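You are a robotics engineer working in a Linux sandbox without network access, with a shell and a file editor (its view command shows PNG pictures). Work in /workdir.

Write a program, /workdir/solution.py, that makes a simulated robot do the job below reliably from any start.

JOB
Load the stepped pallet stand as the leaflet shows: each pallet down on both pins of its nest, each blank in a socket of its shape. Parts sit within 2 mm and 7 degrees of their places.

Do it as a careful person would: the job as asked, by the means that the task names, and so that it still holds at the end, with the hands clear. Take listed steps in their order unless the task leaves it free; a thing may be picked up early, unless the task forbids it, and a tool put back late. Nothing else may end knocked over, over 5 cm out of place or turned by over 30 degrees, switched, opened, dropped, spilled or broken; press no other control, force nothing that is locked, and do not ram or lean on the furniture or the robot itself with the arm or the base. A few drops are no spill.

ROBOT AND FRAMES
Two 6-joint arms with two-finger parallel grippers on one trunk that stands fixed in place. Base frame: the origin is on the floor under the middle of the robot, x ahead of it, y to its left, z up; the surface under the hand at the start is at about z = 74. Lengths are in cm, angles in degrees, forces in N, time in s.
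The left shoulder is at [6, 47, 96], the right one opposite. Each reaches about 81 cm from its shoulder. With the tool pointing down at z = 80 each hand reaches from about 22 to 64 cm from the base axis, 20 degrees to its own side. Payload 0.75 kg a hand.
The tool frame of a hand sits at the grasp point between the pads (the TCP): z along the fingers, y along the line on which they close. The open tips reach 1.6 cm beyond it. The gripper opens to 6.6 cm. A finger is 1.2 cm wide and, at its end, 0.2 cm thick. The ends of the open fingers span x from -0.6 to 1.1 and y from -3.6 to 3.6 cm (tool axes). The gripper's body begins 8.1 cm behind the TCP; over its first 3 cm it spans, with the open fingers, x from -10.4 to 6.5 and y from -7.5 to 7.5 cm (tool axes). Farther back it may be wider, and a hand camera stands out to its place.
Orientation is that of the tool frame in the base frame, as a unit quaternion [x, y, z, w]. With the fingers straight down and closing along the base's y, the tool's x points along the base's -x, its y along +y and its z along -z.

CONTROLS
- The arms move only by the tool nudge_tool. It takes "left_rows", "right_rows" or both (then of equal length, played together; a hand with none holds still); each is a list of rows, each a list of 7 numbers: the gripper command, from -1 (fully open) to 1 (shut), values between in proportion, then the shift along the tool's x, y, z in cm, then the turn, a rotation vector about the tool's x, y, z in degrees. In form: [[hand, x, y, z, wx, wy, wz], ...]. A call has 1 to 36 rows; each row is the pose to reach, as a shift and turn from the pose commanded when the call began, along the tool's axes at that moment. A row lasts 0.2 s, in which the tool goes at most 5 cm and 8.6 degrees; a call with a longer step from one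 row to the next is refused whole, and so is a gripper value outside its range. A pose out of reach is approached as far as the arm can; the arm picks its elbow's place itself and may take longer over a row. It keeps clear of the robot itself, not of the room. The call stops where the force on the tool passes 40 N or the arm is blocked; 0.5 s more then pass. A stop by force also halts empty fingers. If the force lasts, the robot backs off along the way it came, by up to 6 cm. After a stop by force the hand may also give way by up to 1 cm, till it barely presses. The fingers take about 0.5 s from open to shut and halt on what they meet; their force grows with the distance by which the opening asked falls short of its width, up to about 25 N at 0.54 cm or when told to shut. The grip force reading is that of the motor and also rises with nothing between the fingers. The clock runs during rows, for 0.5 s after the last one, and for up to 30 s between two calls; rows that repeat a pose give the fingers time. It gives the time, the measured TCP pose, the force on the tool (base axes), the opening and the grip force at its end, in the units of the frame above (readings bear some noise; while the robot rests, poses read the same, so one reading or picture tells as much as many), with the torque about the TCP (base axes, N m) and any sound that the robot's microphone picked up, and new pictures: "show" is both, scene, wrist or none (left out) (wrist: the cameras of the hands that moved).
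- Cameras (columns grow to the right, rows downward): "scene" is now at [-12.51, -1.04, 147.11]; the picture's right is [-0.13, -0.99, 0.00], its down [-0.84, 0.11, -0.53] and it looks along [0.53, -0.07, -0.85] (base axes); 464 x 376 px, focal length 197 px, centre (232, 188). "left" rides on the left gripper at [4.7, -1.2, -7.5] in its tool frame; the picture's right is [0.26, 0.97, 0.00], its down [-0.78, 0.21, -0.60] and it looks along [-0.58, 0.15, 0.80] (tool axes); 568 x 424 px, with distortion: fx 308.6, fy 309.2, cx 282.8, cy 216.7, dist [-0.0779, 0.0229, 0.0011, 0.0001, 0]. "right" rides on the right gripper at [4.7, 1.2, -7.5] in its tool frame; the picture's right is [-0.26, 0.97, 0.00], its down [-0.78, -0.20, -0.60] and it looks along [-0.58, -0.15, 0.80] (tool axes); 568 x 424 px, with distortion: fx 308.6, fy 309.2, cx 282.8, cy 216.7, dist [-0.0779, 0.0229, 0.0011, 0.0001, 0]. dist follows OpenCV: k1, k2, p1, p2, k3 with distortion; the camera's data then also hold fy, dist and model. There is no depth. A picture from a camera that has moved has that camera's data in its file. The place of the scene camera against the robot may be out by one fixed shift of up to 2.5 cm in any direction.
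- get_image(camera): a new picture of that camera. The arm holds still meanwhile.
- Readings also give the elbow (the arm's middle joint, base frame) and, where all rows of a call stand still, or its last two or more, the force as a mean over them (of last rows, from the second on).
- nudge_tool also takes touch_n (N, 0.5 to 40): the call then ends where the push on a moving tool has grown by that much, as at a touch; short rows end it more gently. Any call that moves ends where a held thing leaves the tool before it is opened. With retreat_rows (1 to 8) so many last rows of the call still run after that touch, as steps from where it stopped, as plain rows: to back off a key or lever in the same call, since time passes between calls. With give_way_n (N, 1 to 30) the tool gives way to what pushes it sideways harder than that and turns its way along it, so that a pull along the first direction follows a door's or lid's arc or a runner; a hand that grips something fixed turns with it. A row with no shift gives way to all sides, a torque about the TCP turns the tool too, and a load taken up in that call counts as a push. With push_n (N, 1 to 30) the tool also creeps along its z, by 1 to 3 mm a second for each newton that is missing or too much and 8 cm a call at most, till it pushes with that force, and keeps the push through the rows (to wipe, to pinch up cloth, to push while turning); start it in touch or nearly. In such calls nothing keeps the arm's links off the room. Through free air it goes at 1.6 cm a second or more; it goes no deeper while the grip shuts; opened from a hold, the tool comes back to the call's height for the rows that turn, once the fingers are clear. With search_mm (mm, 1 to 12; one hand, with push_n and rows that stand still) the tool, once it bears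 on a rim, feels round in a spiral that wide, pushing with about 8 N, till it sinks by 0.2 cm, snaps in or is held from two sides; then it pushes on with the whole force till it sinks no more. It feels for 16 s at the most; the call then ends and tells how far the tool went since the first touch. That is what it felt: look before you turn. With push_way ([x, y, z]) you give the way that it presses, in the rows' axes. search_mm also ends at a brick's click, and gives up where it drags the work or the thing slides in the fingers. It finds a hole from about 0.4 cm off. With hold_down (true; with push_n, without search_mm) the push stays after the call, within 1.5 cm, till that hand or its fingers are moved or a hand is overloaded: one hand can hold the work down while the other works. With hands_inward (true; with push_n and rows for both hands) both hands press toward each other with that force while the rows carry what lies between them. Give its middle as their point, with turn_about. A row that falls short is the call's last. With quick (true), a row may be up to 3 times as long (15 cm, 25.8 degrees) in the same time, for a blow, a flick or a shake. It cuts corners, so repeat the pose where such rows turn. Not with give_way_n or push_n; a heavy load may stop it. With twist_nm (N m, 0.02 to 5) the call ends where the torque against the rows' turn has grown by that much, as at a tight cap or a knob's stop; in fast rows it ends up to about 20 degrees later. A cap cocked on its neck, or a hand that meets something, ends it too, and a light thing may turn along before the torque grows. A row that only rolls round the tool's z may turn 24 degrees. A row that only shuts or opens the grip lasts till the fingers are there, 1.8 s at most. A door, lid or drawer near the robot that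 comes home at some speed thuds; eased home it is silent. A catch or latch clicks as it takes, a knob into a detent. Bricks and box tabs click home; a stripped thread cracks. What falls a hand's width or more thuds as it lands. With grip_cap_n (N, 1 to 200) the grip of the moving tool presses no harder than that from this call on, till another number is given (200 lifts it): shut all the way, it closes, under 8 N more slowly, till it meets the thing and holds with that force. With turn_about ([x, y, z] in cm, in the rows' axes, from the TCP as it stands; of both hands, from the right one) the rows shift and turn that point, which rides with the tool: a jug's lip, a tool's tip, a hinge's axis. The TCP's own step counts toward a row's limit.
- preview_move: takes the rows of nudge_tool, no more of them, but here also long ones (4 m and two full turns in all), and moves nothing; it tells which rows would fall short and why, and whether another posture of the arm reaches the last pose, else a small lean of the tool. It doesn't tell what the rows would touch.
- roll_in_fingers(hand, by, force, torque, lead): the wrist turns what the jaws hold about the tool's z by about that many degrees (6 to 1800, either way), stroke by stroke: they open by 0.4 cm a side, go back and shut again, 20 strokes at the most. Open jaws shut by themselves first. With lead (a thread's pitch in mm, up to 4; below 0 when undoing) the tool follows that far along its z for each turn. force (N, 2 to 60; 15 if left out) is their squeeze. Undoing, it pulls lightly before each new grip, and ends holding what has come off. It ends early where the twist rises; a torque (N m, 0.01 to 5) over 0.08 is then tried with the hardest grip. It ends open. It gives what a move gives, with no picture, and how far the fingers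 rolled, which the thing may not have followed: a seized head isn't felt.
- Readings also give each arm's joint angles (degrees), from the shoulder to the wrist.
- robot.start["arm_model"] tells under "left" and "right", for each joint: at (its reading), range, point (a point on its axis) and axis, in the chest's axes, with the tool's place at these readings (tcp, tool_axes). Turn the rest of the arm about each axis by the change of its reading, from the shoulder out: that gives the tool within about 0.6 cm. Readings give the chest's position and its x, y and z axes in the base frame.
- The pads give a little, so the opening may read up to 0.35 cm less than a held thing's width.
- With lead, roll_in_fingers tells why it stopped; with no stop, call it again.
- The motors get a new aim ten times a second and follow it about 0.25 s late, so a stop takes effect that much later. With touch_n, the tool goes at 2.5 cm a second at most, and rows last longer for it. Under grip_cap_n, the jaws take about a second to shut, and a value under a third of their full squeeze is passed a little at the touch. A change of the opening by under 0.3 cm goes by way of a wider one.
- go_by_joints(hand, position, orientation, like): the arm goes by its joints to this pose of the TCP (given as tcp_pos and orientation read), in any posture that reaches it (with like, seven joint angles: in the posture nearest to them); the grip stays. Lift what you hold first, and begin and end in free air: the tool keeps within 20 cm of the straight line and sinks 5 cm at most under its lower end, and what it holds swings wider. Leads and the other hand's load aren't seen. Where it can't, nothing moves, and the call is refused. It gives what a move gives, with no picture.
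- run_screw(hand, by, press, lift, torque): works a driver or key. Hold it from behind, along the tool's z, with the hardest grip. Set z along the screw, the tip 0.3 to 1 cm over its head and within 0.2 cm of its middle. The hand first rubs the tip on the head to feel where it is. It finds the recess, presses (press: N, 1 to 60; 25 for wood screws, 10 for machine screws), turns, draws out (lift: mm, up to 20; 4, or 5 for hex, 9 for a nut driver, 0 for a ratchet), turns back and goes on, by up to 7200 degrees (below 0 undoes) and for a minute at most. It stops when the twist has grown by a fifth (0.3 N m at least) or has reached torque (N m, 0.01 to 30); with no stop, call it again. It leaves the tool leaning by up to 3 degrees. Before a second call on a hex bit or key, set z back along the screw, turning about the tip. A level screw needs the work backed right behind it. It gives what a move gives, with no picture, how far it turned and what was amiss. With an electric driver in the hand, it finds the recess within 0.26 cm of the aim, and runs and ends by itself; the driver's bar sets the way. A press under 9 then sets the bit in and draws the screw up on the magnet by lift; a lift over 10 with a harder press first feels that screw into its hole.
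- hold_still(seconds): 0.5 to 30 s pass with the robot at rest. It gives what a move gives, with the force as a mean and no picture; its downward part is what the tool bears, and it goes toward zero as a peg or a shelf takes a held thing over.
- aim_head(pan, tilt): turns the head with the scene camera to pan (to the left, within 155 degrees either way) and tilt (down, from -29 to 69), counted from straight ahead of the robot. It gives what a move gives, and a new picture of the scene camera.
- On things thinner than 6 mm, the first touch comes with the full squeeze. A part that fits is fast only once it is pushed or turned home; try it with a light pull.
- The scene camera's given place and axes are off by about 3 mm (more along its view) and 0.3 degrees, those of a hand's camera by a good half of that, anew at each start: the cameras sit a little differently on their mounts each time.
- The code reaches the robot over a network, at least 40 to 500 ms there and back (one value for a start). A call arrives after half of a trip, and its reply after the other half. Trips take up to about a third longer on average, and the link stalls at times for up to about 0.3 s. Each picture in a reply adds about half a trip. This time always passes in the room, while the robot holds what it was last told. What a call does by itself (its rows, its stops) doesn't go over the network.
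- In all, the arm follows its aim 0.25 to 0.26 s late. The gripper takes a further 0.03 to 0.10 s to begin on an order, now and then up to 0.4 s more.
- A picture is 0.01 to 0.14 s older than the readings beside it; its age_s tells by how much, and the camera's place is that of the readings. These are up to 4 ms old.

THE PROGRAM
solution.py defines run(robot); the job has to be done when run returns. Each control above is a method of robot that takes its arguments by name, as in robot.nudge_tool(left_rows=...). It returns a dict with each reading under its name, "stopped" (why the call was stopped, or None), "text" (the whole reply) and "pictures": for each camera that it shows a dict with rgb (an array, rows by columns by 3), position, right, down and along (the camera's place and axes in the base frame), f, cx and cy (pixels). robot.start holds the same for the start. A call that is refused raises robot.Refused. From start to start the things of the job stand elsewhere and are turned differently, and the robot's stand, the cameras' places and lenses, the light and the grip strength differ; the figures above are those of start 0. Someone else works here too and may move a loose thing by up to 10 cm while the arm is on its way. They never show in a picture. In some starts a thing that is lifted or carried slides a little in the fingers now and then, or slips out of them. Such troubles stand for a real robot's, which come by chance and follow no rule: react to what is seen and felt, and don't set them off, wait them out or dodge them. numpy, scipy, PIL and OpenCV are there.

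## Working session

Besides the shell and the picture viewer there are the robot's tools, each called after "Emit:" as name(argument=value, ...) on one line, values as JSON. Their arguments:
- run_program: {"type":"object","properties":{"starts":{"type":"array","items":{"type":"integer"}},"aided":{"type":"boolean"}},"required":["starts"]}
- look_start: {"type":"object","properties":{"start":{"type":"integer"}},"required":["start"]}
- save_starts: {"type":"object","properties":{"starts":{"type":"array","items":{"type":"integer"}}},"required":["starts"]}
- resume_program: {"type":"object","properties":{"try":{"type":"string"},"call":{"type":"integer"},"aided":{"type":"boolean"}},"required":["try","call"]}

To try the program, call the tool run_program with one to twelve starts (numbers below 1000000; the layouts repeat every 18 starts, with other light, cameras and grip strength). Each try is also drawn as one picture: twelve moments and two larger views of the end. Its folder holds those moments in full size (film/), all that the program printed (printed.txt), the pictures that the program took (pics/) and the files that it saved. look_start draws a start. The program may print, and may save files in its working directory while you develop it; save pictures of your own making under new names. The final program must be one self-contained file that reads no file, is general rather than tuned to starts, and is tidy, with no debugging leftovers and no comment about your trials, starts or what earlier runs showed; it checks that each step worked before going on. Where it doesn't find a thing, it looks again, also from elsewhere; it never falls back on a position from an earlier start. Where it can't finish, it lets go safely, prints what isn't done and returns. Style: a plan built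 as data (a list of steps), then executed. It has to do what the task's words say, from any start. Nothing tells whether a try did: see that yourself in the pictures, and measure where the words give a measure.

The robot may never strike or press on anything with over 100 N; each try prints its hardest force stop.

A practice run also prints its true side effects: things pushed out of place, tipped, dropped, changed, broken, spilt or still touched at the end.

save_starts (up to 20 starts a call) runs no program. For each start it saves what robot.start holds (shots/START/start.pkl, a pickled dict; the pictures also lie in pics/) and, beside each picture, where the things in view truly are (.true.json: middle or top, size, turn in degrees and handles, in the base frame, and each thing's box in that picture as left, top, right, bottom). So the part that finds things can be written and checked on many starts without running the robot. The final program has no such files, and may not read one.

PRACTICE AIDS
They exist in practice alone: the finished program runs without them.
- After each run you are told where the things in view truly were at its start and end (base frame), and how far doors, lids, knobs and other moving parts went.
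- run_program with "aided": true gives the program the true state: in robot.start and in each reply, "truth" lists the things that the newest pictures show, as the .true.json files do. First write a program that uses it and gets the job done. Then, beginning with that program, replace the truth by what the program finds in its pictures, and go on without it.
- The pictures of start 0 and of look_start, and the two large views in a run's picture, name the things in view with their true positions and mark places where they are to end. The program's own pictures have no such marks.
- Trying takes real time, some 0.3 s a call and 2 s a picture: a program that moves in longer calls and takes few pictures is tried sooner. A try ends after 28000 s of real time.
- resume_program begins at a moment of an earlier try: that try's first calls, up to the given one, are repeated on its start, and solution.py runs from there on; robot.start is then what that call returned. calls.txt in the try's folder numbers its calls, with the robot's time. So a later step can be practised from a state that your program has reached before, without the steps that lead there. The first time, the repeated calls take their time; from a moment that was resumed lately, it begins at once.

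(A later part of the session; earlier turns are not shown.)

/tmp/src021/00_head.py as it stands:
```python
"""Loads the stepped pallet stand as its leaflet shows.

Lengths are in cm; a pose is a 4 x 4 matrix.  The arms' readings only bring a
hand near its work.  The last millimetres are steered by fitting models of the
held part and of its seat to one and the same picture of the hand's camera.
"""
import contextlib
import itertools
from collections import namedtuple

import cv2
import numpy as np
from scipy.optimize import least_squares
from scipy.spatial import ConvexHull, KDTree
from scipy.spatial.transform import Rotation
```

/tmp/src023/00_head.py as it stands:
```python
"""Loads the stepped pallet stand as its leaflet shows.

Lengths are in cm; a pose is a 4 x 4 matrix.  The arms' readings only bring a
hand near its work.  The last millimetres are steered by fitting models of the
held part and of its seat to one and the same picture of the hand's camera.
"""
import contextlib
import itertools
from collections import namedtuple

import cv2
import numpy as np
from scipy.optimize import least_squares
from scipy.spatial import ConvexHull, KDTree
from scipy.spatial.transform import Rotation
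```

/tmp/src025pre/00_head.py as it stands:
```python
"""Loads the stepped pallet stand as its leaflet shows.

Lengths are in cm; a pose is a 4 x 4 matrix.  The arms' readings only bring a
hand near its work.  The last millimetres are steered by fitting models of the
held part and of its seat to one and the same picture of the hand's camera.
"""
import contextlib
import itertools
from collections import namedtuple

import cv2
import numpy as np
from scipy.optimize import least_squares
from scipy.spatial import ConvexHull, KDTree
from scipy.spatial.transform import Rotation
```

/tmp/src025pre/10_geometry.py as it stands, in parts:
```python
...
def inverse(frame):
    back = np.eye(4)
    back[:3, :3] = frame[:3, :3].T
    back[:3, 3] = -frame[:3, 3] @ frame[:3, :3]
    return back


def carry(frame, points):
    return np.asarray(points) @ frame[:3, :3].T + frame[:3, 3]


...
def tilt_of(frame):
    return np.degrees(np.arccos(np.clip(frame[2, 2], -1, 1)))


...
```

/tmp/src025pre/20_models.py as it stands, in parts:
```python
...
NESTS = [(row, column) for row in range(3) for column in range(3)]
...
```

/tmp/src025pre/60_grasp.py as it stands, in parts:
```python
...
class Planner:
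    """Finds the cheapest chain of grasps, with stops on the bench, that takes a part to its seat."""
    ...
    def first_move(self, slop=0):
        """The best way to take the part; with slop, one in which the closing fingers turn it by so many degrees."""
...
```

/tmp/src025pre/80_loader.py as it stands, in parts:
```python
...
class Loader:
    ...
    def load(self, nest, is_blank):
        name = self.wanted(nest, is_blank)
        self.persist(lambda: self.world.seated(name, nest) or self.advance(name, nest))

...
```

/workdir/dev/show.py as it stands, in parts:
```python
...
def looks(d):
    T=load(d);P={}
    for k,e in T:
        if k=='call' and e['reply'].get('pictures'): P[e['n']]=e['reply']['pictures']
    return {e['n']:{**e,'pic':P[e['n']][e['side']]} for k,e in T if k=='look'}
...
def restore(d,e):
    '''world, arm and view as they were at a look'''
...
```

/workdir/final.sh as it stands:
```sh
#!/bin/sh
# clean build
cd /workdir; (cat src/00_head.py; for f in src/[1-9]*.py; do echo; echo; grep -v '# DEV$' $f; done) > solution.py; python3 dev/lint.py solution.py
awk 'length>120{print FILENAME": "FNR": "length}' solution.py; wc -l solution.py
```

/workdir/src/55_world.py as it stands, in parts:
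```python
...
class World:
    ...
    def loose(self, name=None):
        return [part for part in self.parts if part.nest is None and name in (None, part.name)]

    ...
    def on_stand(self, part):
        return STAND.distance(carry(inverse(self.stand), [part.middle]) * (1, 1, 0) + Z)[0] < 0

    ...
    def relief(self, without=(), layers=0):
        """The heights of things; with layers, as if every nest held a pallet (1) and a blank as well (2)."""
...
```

View /tmp/m.png

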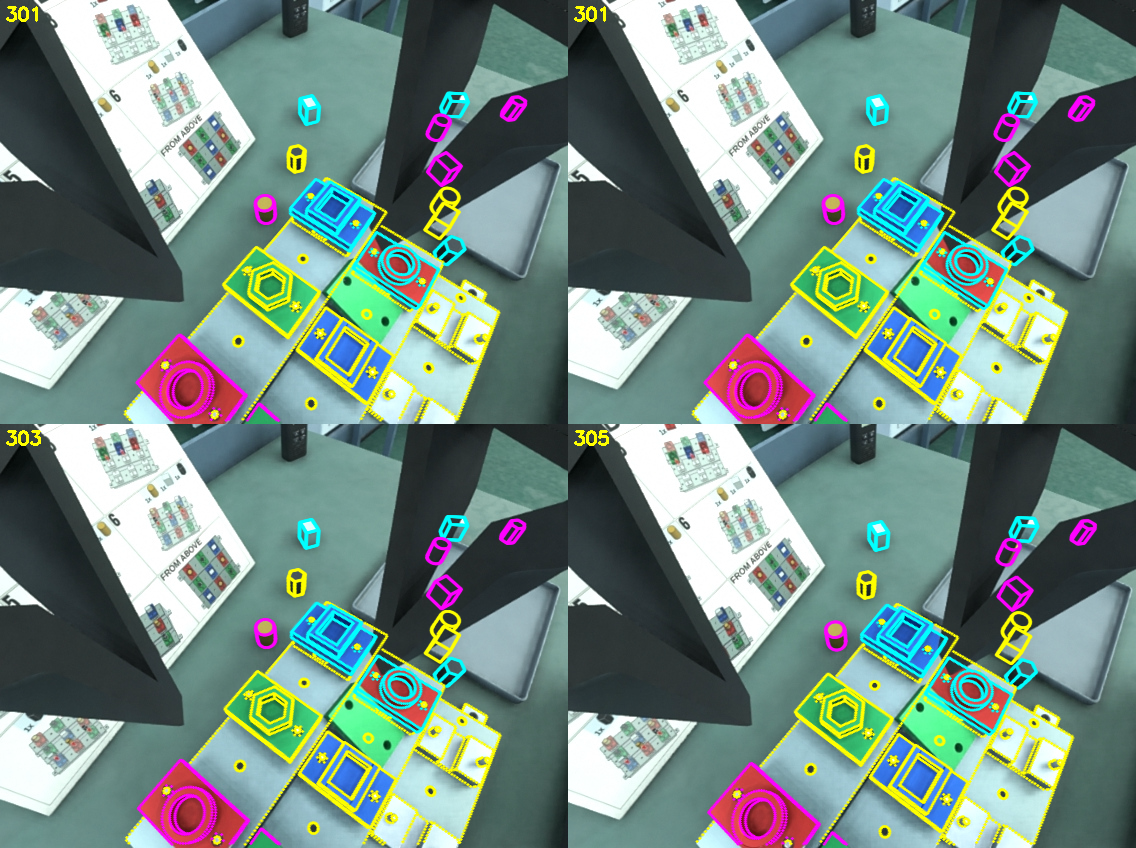

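```bash
cd /workdir; export OMP_NUM_THREADS=1; cat src/45_room.py; cat > dev/st4.py <<'E'
from show import *
d='runs/025_start76';L=looks(d);e=L[min(n for n in L if n>310)]
W,a,v=restore(d,e);part=[p for p in W.loose('green') if W.on_stand(p)][0]
print(carry(inverse(W.stand),part.middle),tilt_of(part.pose));print((inverse(W.stand)@part.pose))
allp=list(W.parts)
for gone in [(),((1,1),),((1,2),),((1,1),(1,2)),((2,1),),((2,2),),NESTS]:
    W.parts=[p for p in allp if p.nest not in gone]
    pl=Planner(W,W.arms,part,W.relief([part]));pl.onward=lambda:np.array([g.cost for _,g in pl.ways])
    for slop in(0,8,16,24):
        mv=pl.first_move(slop)
        if mv.cost<np.inf: break
    tool=mv.goal@mv.grasp.tool;print(gone,mv.cost,slop,mv.grasp.width,abs(tool[2,1]),180-tilt_of(tool))
T=load('runs/025_start78')
for k,e in T:
    if k=='call' and 338<e['n']<365 and e['reply'].get('truth'): print(e['n'],[(t['centre'],t.get('tilt')) for t in e['reply']['truth'] if t['name'].startswith('red')])
E
python3 dev/st4.py
```

```text
# ------------------------------------------------------------------ keeping clear

def skin(corners, spacing):
    """Points all over the convex hull of some corners."""
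    points = []
    for a, b, c in np.asarray(corners)[ConvexHull(corners).simplices]:
        count = int(max(norm(a - b), norm(b - c), norm(c - a)) / spacing * 2) + 1
        points += [a + (i * (b - a) + j * (c - a)) / count for i in range(count + 1) for j in range(count + 1 - i)]
    points = np.array(points)
    chosen = list(corners)
    nearest = norm(points[:, None] - np.asarray(corners)).min(axis=1)
    while nearest.max() > 0.7 * spacing:
        chosen.append(points[nearest.argmax()])
        nearest = np.minimum(nearest, norm(points - chosen[-1]))
    return np.array(chosen)


def box(*spans):
    return np.array(list(itertools.product(*spans)), float)


BLADE_SKIN = skin(BLADE, 0.9)
FINGER_SKIN = np.vstack([BLADE_SKIN[BLADE_SKIN[:, 2] > -2.5], skin(BLADE, 1.6), skin(KNUCKLE, 2)])
BODY_SKIN = np.vstack([skin(box(*spans), spacing) for *spans, spacing in (
    ((-2, 1.8), (-7.5, 7.5), (-10, -7.8), 1.8), ((1.8, 6.5), (-2.7, 2.7), (-10, -7.0), 1.8),
    ((-11, -3), (-2.3, 2.3), (-14.5, -9.6), 2), ((-3.3, 3.3), (-3.3, 3.3), (-23, -9.5), 2.8))])
PLATFORM = box((-20, 18.3), (-63, 63), (76, 84))


def fingers_skin(opening):
    return np.vstack([on_finger(FINGER_SKIN, side, opening) for side in (-1, 1)])


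class Relief:
    """The height of everything on the bench, also widened by a few margins."""

    CELL, CORNER, CELLS = 0.25, np.array([-10.0, -125.0]), (480, 920)
    MARGINS = (0.0, 0.25, 0.75, 1.5, 2.5)

    def __init__(self, bench, solids):
        heights = np.full(self.CELLS, bench, np.float32)
        for corners in sorted(solids, key=lambda corners: corners[:, 2].max()):
            outline = np.rint(16 * (corners[:, :2] - self.CORNER)[:, ::-1] / self.CELL).astype(np.int32)
            cv2.fillConvexPoly(heights, cv2.convexHull(outline), float(corners[:, 2].max()), shift=4)
        self.bench = bench
        self.heights = [cv2.dilate(heights, disc(margin / self.CELL)) for margin in self.MARGINS]

    def under(self, points, level=0):
        cells = ((points[..., :2] - self.CORNER) / self.CELL + 0.5).astype(np.int32)
        return self.heights[level][cells[..., 0].clip(0, self.CELLS[0] - 1), cells[..., 1].clip(0, self.CELLS[1] - 1)]

    def above(self, frames, points, level):
        """How far the lowest of some points, carried by each frame, is above what lies under it."""
        placed = points @ frames[:, :3, :3].transpose(0, 2, 1) + frames[:, None, :3, 3]
        return (placed[..., 2] - self.under(placed, level)).min(axis=1, initial=np.inf)

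    def forearm_above(self, arm, tools):
        forearm = arm.linkage.forearm(tools)
        return (forearm[..., 2] - self.under(forearm, 4)).min(axis=1)

    def lack(self, arm, tools, load):
        """How much higher each pose would have to be for a hand and its load to pass at speed."""
        points = np.vstack([fingers_skin(arm.opening), load])
        lowest = (tools[:, 2, :3] @ points.T).min(axis=1) + tools[:, 2, 3]
        return np.max([1.6 - self.above(tools, points, 3), 2.2 - self.above(tools, BODY_SKIN, 4),
                       -self.forearm_above(arm, tools), self.bench + BLANK_HEIGHT + 1.2 - lowest], axis=0)

    def sidestep(self, arm, load):
        """The pose of a hand, moved a little away from walls that stand close beside its load."""
        ways = at_height(polygon(1, 12), 0)
        blocked = self.above(np.array([moved(arm.tool, way) for way in ways]), load, 0) < -0.5
        aside = moved(arm.tool, -0.35 * (blocked @ ways))
        is_free = self.above(aside[None], load, 1)[0] > 0 and self.room(arm, aside[None], arm.opening)[0] > 0
        return aside if is_free and arm.leeway(aside) > 0 else arm.tool

    def room(self, arm, tools, opening):
        """For each pose of the hand: 0 if it would touch something, up to 3 if it is well clear."""
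        fingers, grade = fingers_skin(opening), np.zeros(len(tools), int)
        left = np.flatnonzero(self.forearm_above(arm, tools) > 0)
        for level, (finger_gap, body_gap) in enumerate(((0.1, 0.4), (0.1, 1.2), (1.2, 2.0)), 1):
            left = left[self.above(tools[left], BODY_SKIN, level + 1) > body_gap]
            left = left[self.above(tools[left], fingers, level) > finger_gap]
            grade[left] = level
        return grade

    def in_sight(self, eyes, points):
        """Whether nothing stands between the eyes and the points."""
        way = unit(eyes - points)
        clear = np.ones(way.shape[:-1], bool)
        for distance in (1, 2, 3, 4, 5.5, 7, 9, 11, 13, 16):
            probes = points + np.minimum(distance, norm(eyes - points))[..., None] * way
            clear &= probes[..., 2] > self.under(probes)
        return clear


LEANS = np.array([pose(turn=lean / 5 * Y) for lean in sorted(range(-200, 201), key=abs)])


def raised(arm, tool, rise):
    """The pose straight above another, leaning about the fingertips as far as the arm's reach needs."""
    x, y, _ = carry(tool, TIP) - arm.linkage.shoulder
    pivot = pose(carry(tool, TIP), np.degrees(np.arctan2(y, x)) * Z)
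    higher = moved(pivot, rise * Z) @ LEANS[:1 + int(25 * abs(rise))] @ inverse(pivot) @ tool
    able = arm.leeway(higher) > min(2, arm.leeway(tool) - 1)
    return higher[able.argmax()] if able.any() else tool


def route(arm, goal, relief, load):
    """Joint angles along a way to a pose that rises only where, and only as far as, it has to."""
    linkage, start = arm.linkage, relief.sidestep(arm, load)
    first, last = linkage.angles(np.array([start, goal]))
    steps = np.arange(3 + int((abs(last - first) * (1, 1, 0.6, 0.4, 0.4, 0.2)).max()))
    tools = direct = linkage.tool(np.linspace(first, last, len(steps)))
    rises = np.zeros(len(steps))
    for _ in range(8):
        lack = relief.lack(arm, tools, load)
        if lack.max() <= 0:
            return linkage.angles(np.vstack([straight(arm.tool, start), straight(start, tools[0]),
                                             tools, straight(tools[-1], goal)]))
        rises = (rises + (lack > 0) * (lack + 0.3) - 0.6 * abs(steps - steps[:, None])).max(axis=1)
        tools = np.array([raised(arm, tool, rise) for tool, rise in zip(direct, rises)])
    raise Trouble("no clear way for the arm")


def lookouts(arm, bench):
    """A spread of easy poses well above the bench, to look around from."""
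    q = np.random.default_rng(0).uniform((-100, -45, 25, -40, 20, -165), (100, 62, 150, 40, 115, 165), (30000, 6))
    tools = arm.linkage.tool(q)
    x, y, z = tools[:, :3, 3].T
    return tools[(abs(z - bench - 28) < 16) & (x > 20) & (y * np.sign(arm.linkage.shoulder[1]) > -20)
                 & (tools[:, 2, 2] < -0.4) & (arm.leeway(tools) > 8)][:4000]


def sharpness(arm, tools, points, relief, facing=Z):
    """For each pose, the pixels that a cm at each point would take up; zero where it isn't seen."""
    if len(tools) > 200:  # in batches, to spare memory
        return np.vstack([sharpness(arm, batch, points, relief, facing) for batch in np.array_split(tools, 25)])
    eyes = (tools @ arm.eye.mount)[:, :3, 3]
    links = eyes[:, None] - points
    steepness = unit(links) @ facing
    seen = arm.eye.sees((points - tools[:, None, :3, 3]) @ tools[:, :3, :3], arm.WIDEST - 1.4, 24) & (steepness > 0.45)
    which, where = np.nonzero(seen)
    seen[which, where] = relief.in_sight(eyes[which], points[where])
    return seen * arm.eye.lens.focal[0] * np.sqrt(abs(steepness)) / norm(links)


def effort(arm, tools):
    """About how many seconds the way to each pose takes."""
    return abs(arm.linkage.angles(tools) - arm.joints).max(axis=-1) / 38
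[ 1.24 -5.1   6.66] 157.05234049863708
[[ 0.92 -0.08  0.39  0.77]
 [-0.08 -1.   -0.01 -5.09]
 [ 0.39 -0.03 -0.92  7.75]
 [ 0.    0.    0.    1.  ]]
() inf 24 4.6 0.12049748517411266 155.43018737934236
((1, 1),) inf 24 4.6 0.12049748517411266 155.43018737934236
((1, 2),) inf 24 4.6 0.12049748517411266 155.43018737934236
((1, 1), (1, 2)) 0.6134433942917719 0 4.6 0.02526339027320558 3.244918500921756
((2, 1),) inf 24 4.6 0.12049748517411266 155.43018737934236
((2, 2),) inf 24 4.6 0.12049748517411266 155.43018737934236
[(0, 0), (0, 1), (0, 2), (1, 0), (1, 1), (1, 2), (2, 0), (2, 1), (2, 2)] 0.6134433942917719 0 4.6 0.02526339027320558 3.244918500921756
339 [([27.9, -33.2, 82.4], 17), ([45.7, -20.0, 84.8], 0), ([37.5, -40.0, 81.8], 0)]
340 [([27.4, -38.6, 83.1], 1), ([45.7, -20.0, 84.8], 0), ([37.5, -40.0, 81.8], 0)]
341 [([17.6, -36.0, 75.2], 180), ([45.7, -20.0, 84.8], 0), ([37.5, -40.0, 81.8], 0)]
342 [([17.6, -36.0, 75.2], 180), ([45.7, -20.0, 84.8], 0), ([37.5, -40.0, 81.8], 0)]
343 [([17.6, -36.0, 75.2], 180), ([45.7, -20.0, 84.8], 0), ([37.5, -40.0, 81.8], 0)]
344 [([17.6, -36.0, 75.2], 180), ([45.7, -20.0, 84.8], 0), ([37.5, -40.0, 81.8], 0)]
345 [([17.6, -36.0, 75.2], 180), ([45.7, -20.0, 84.8], 0), ([37.5, -40.0, 81.8], 0)]
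346 [([17.6, -36.0, 75.2], 180), ([45.7, -20.0, 84.8], 0), ([37.5, -40.0, 81.8], 0)]
347 [([17.6, -36.0, 75.2], 180), ([45.7, -20.0, 84.8], 0), ([37.5, -40.0, 81.8], 0)]
348 [([17.6, -36.0, 75.2], 180), ([45.7, -20.0, 84.8], 0), ([37.5, -40.0, 81.8], 0)]
349 [([17.6, -36.0, 75.2], 180), ([45.7, -20.0, 84.8], 0), ([37.5, -40.0, 81.8], 0)]
350 [([17.6, -36.0, 75.2], 180), ([45.7, -20.0, 84.8], 0), ([37.5, -40.0, 81.8], 0)]
351 [([17.6, -36.0, 75.2], 180), ([45.7, -20.0, 84.8], 0), ([37.5, -40.0, 81.8], 0)]
352 [([17.6, -36.0, 75.2], 180), ([45.7, -20.0, 84.8], 0), ([37.5, -40.0, 81.8], 0)]
353 [([17.6, -36.0, 75.2], 180), ([45.7, -20.0, 84.8], 0), ([37.5, -40.0, 81.8], 0)]
354 [([17.6, -36.0, 75.2], 180), ([45.7, -20.0, 84.8], 0), ([37.5, -40.0, 81.8], 0)]
355 [([17.6, -36.0, 75.2], 180), ([45.7, -20.0, 84.8], 0), ([37.5, -40.0, 81.8], 0)]
356 [([17.6, -36.0, 75.2], 180), ([45.7, -20.0, 84.8], 0), ([37.5, -40.0, 81.8], 0)]
357 [([17.6, -36.0, 75.2], 180), ([45.7, -20.0, 84.8], 0), ([37.5, -40.0, 81.8], 0)]
358 [([17.6, -36.0, 75.2], 180), ([45.7, -20.0, 84.8], 0), ([37.5, -40.0, 81.8], 0)]
359 [([17.6, -36.0, 75.2], 180), ([45.7, -20.0, 84.8], 0), ([37.5, -40.0, 81.8], 0)]
360 [([17.6, -36.0, 75.2], 180), ([45.7, -20.0, 84.8], 0), ([37.5, -40.0, 81.8], 0)]
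361 [([17.6, -36.0, 75.2], 180), ([45.7, -20.0, 84.8], 0), ([37.5, -40.0, 81.8], 0)]
362 [([17.6, -36.0, 75.2], 180), ([45.7, -20.0, 84.8], 0), ([37.5, -40.0, 81.8], 0)]
363 [([17.6, -36.0, 75.2], 180), ([45.7, -20.0, 84.8], 0), ([37.5, -40.0, 81.8], 0)]
364 [([17.6, -36.0, 75.2], 180), ([45.7, -20.0, 84.8], 0), ([37.5, -40.0, 81.8], 0)]
```

View /workdir/runs/025_start78/film.png

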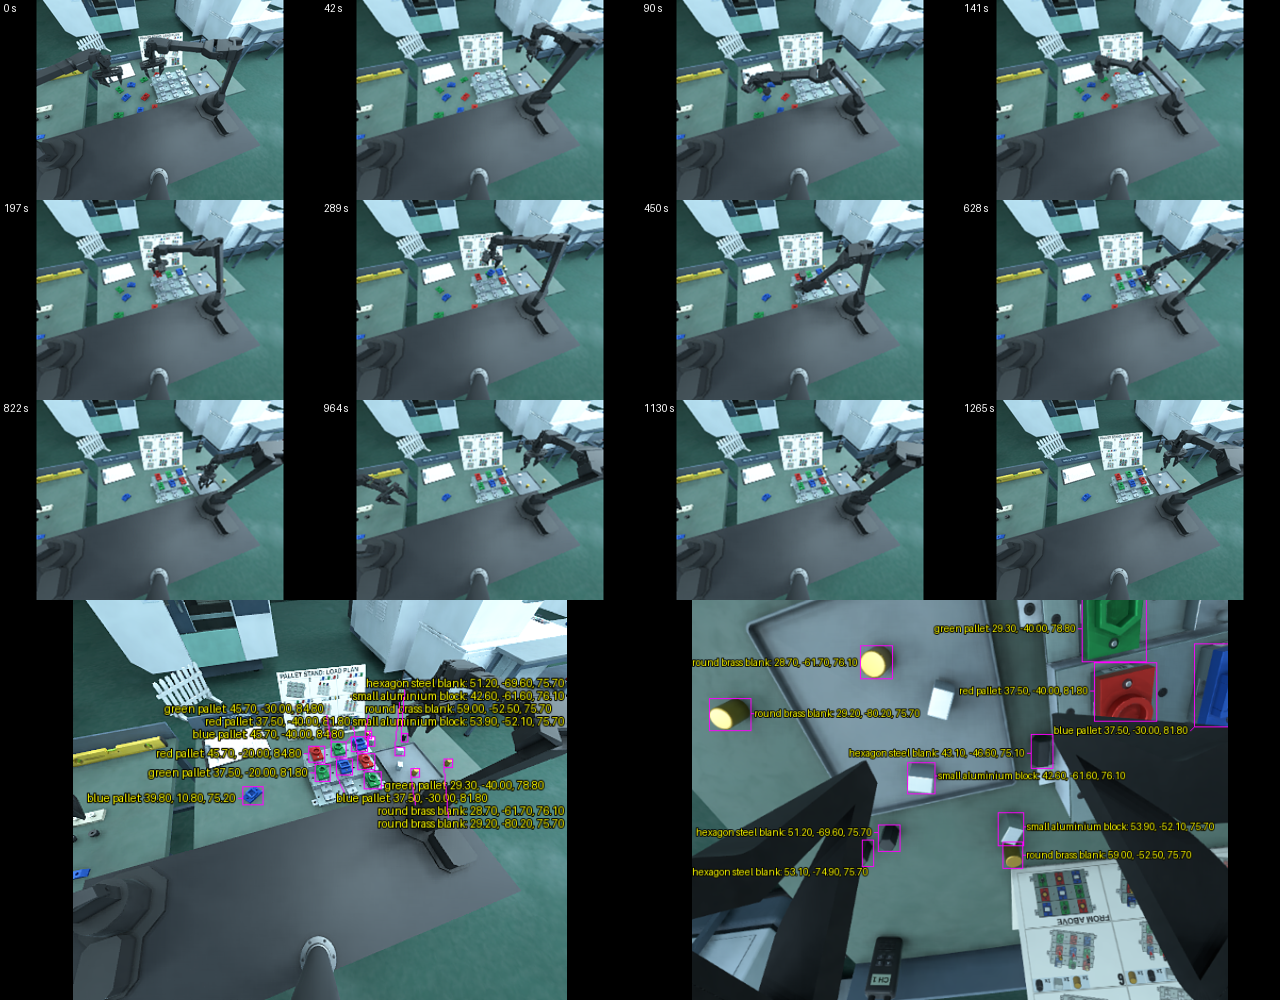

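```bash
cd /workdir; export OMP_NUM_THREADS=1; cat > dev/st5.py <<'E'
from show import *
T=load('runs/025_start78');last=None
for k,e in T:
    if k=='call' and e['reply'].get('truth'):
        s=[(t['centre'],t.get('tilt')) for t in e['reply']['truth'] if t['name'].startswith('hex') and t['centre'][1]>-66]
        if s!=last and s: print(e['n'],e['reply']['time'],s,e['reply']['right_tcp_pos'],e['reply']['left_tcp_pos']);last=s
E
python3 dev/st5.py | head; grep -h "PICK\|PUT" runs/025_start78/out.txt | head -4; ./final.sh; grep -n "log(\|trace(\|DEV\|print(\|open(" solution.py; python3 -c "import solution"; cp solution.py /tmp/solution_026.py; cp -r src /tmp/src026
```

```text
36 90 PICK blue (2, 2) right [23.27  1.69 75.45] cost 11.42 slop 0 width 4.60 opening 6.40 lean 20.49
44 107 PUT True [ 45.49 -40.61  83.74] cost 0.70 opening 6.40 lean 20.00
64 132 PICK green (2, 1) right [55.61 -9.15 75.42] cost 21.20 slop 0 width 3.36 opening 5.16 lean 19.55
72 149 PUT True [ 45.63 -30.61  83.74] cost 6.69 opening 5.16 lean 20.00
attr? suppress 2275
attr? query 1273
unused: []
2291 solution.py
1210:        return np.where(area, np.log((grey + 4) / (cv2.resize(usual, tuple(self.view.size)) + 4.0)), 0)
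2289:            print(f"Stopped: {fault}. Not done: " + "; ".join(left.what for left in steps[done:]))
2291:    print("The stand is loaded.")Traceback (most recent call last):
  File "/workdir/dev/st5.py", line 6, in <module>
    if s!=last and s: print(e['n'],e['reply']['time'],s,e['reply']['right_tcp_pos'],e['reply']['left_tcp_pos']);last=s
                                   ~~~~~~~~~~^^^^^^^^
KeyError: 'time'
```

```bash
cd /workdir; export OMP_NUM_THREADS=1; sed -i "s/e\['reply'\]\['time'\]/e['reply'].get('time')/; s/e\['reply'\]\['right_tcp_pos'\]/e['reply'].get('right_tcp_pos')/; s/e\['reply'\]\['left_tcp_pos'\]/e['reply'].get('left_tcp_pos')/" dev/st5.py; python3 dev/st5.py | head
```

```text
16 None [([43.1, -46.6, 75.1], 90)] None None
```

```bash
cd /workdir; export OMP_NUM_THREADS=1; cat > dev/st5.py <<'E'
from show import *
T=load('runs/025_start78');last=None
for k,e in T:
    if k=='call' and e['n']<18:
        r=e['reply'];s=[(t['centre'],t.get('tilt')) for t in r.get('truth') or [] if t['name'].startswith('hex')]
        print(e['n'],e['name'],s,[ (k,np.round(v)) for k,v in r.items() if 'tcp' in k])
E
python3 dev/st5.py | cut -c1-260; python3 - <<'E'
import json,glob
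for f in glob.glob('/workdir/shots/6/pics/*.true.json'):
    j=json.load(open(f));j=j if isinstance(j,list) else list(j.values())[0]
    print([(t.get('centre') or t.get('middle')) for t in j if t['name'].startswith('hex')])
E
```

```text
0 start [([53.1, -74.9, 75.7], 0), ([51.2, -69.6, 75.7], 0)] [('left_tcp_pos', array([ 33.,  12., 100.])), ('right_tcp_pos', array([ 33., -14., 100.]))]
1 nudge_tool [([53.1, -74.9, 75.7], 0), ([51.2, -69.6, 75.7], 0)] [('left_tcp_pos', array([ 33.,  12., 100.])), ('right_tcp_pos', array([ 30., -54., 100.]))]
2 nudge_tool [([53.1, -74.9, 75.7], 0), ([51.2, -69.6, 75.7], 0)] [('left_tcp_pos', array([ 45., -16.,  97.])), ('right_tcp_pos', array([ 30., -54., 100.]))]
3 get_image [([53.1, -74.9, 75.7], 0), ([51.2, -69.6, 75.7], 0)] []
4 nudge_tool [([53.1, -74.9, 75.7], 0), ([51.2, -69.6, 75.7], 0)] [('left_tcp_pos', array([ 30., -17., 105.])), ('right_tcp_pos', array([ 30., -54., 100.]))]
5 get_image [([53.1, -74.9, 75.7], 0), ([51.2, -69.6, 75.7], 0)] []
6 nudge_tool [([53.1, -74.9, 75.7], 0), ([51.2, -69.6, 75.7], 0)] [('left_tcp_pos', array([ 38.,  -8., 111.])), ('right_tcp_pos', array([ 30., -54., 100.]))]
7 get_image [([53.1, -74.9, 75.7], 0), ([51.2, -69.6, 75.7], 0)] []
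8 nudge_tool [([53.1, -74.9, 75.7], 0), ([51.2, -69.6, 75.7], 0)] [('left_tcp_pos', array([ 28.,  53., 100.])), ('right_tcp_pos', array([ 30., -54., 100.]))]
9 nudge_tool [([53.1, -74.9, 75.7], 0), ([51.2, -69.6, 75.7], 0)] [('left_tcp_pos', array([ 28.,  53., 100.])), ('right_tcp_pos', array([ 47., -22.,  96.]))]
10 get_image [([53.1, -74.9, 75.7], 0), ([51.2, -69.6, 75.7], 0)] []
11 nudge_tool [([53.1, -74.9, 75.7], 0), ([51.2, -69.6, 75.7], 0)] [('left_tcp_pos', array([ 28.,  53., 100.])), ('right_tcp_pos', array([ 40., -20.,  99.]))]
12 get_image [([53.1, -74.9, 75.7], 0), ([51.2, -69.6, 75.7], 0)] []
13 nudge_tool [([53.1, -74.9, 75.7], 0), ([51.2, -69.6, 75.7], 0)] [('left_tcp_pos', array([ 28.,  53., 100.])), ('right_tcp_pos', array([ 64., -48.,  98.]))]
14 get_image [([53.1, -74.9, 75.7], 0), ([51.2, -69.6, 75.7], 0)] []
15 nudge_tool [([53.1, -74.9, 75.7], 0), ([51.2, -69.6, 75.7], 0)] [('left_tcp_pos', array([ 28.,  53., 100.])), ('right_tcp_pos', array([ 46., -50.,  92.]))]
16 get_image [([53.1, -74.9, 75.7], 0), ([43.1, -46.6, 75.1], 90), ([51.2, -69.6, 75.7], 0)] []
17 nudge_tool [([53.1, -74.9, 75.7], 0), ([43.1, -46.6, 75.1], 90), ([51.2, -69.6, 75.7], 0)] [('left_tcp_pos', array([ 28.,  53., 100.])), ('right_tcp_pos', array([ 37., -61.,  99.]))]Traceback (most recent call last):
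  File "<stdin>", line 4, in <module>
TypeError: 'float' object is not iterable
```

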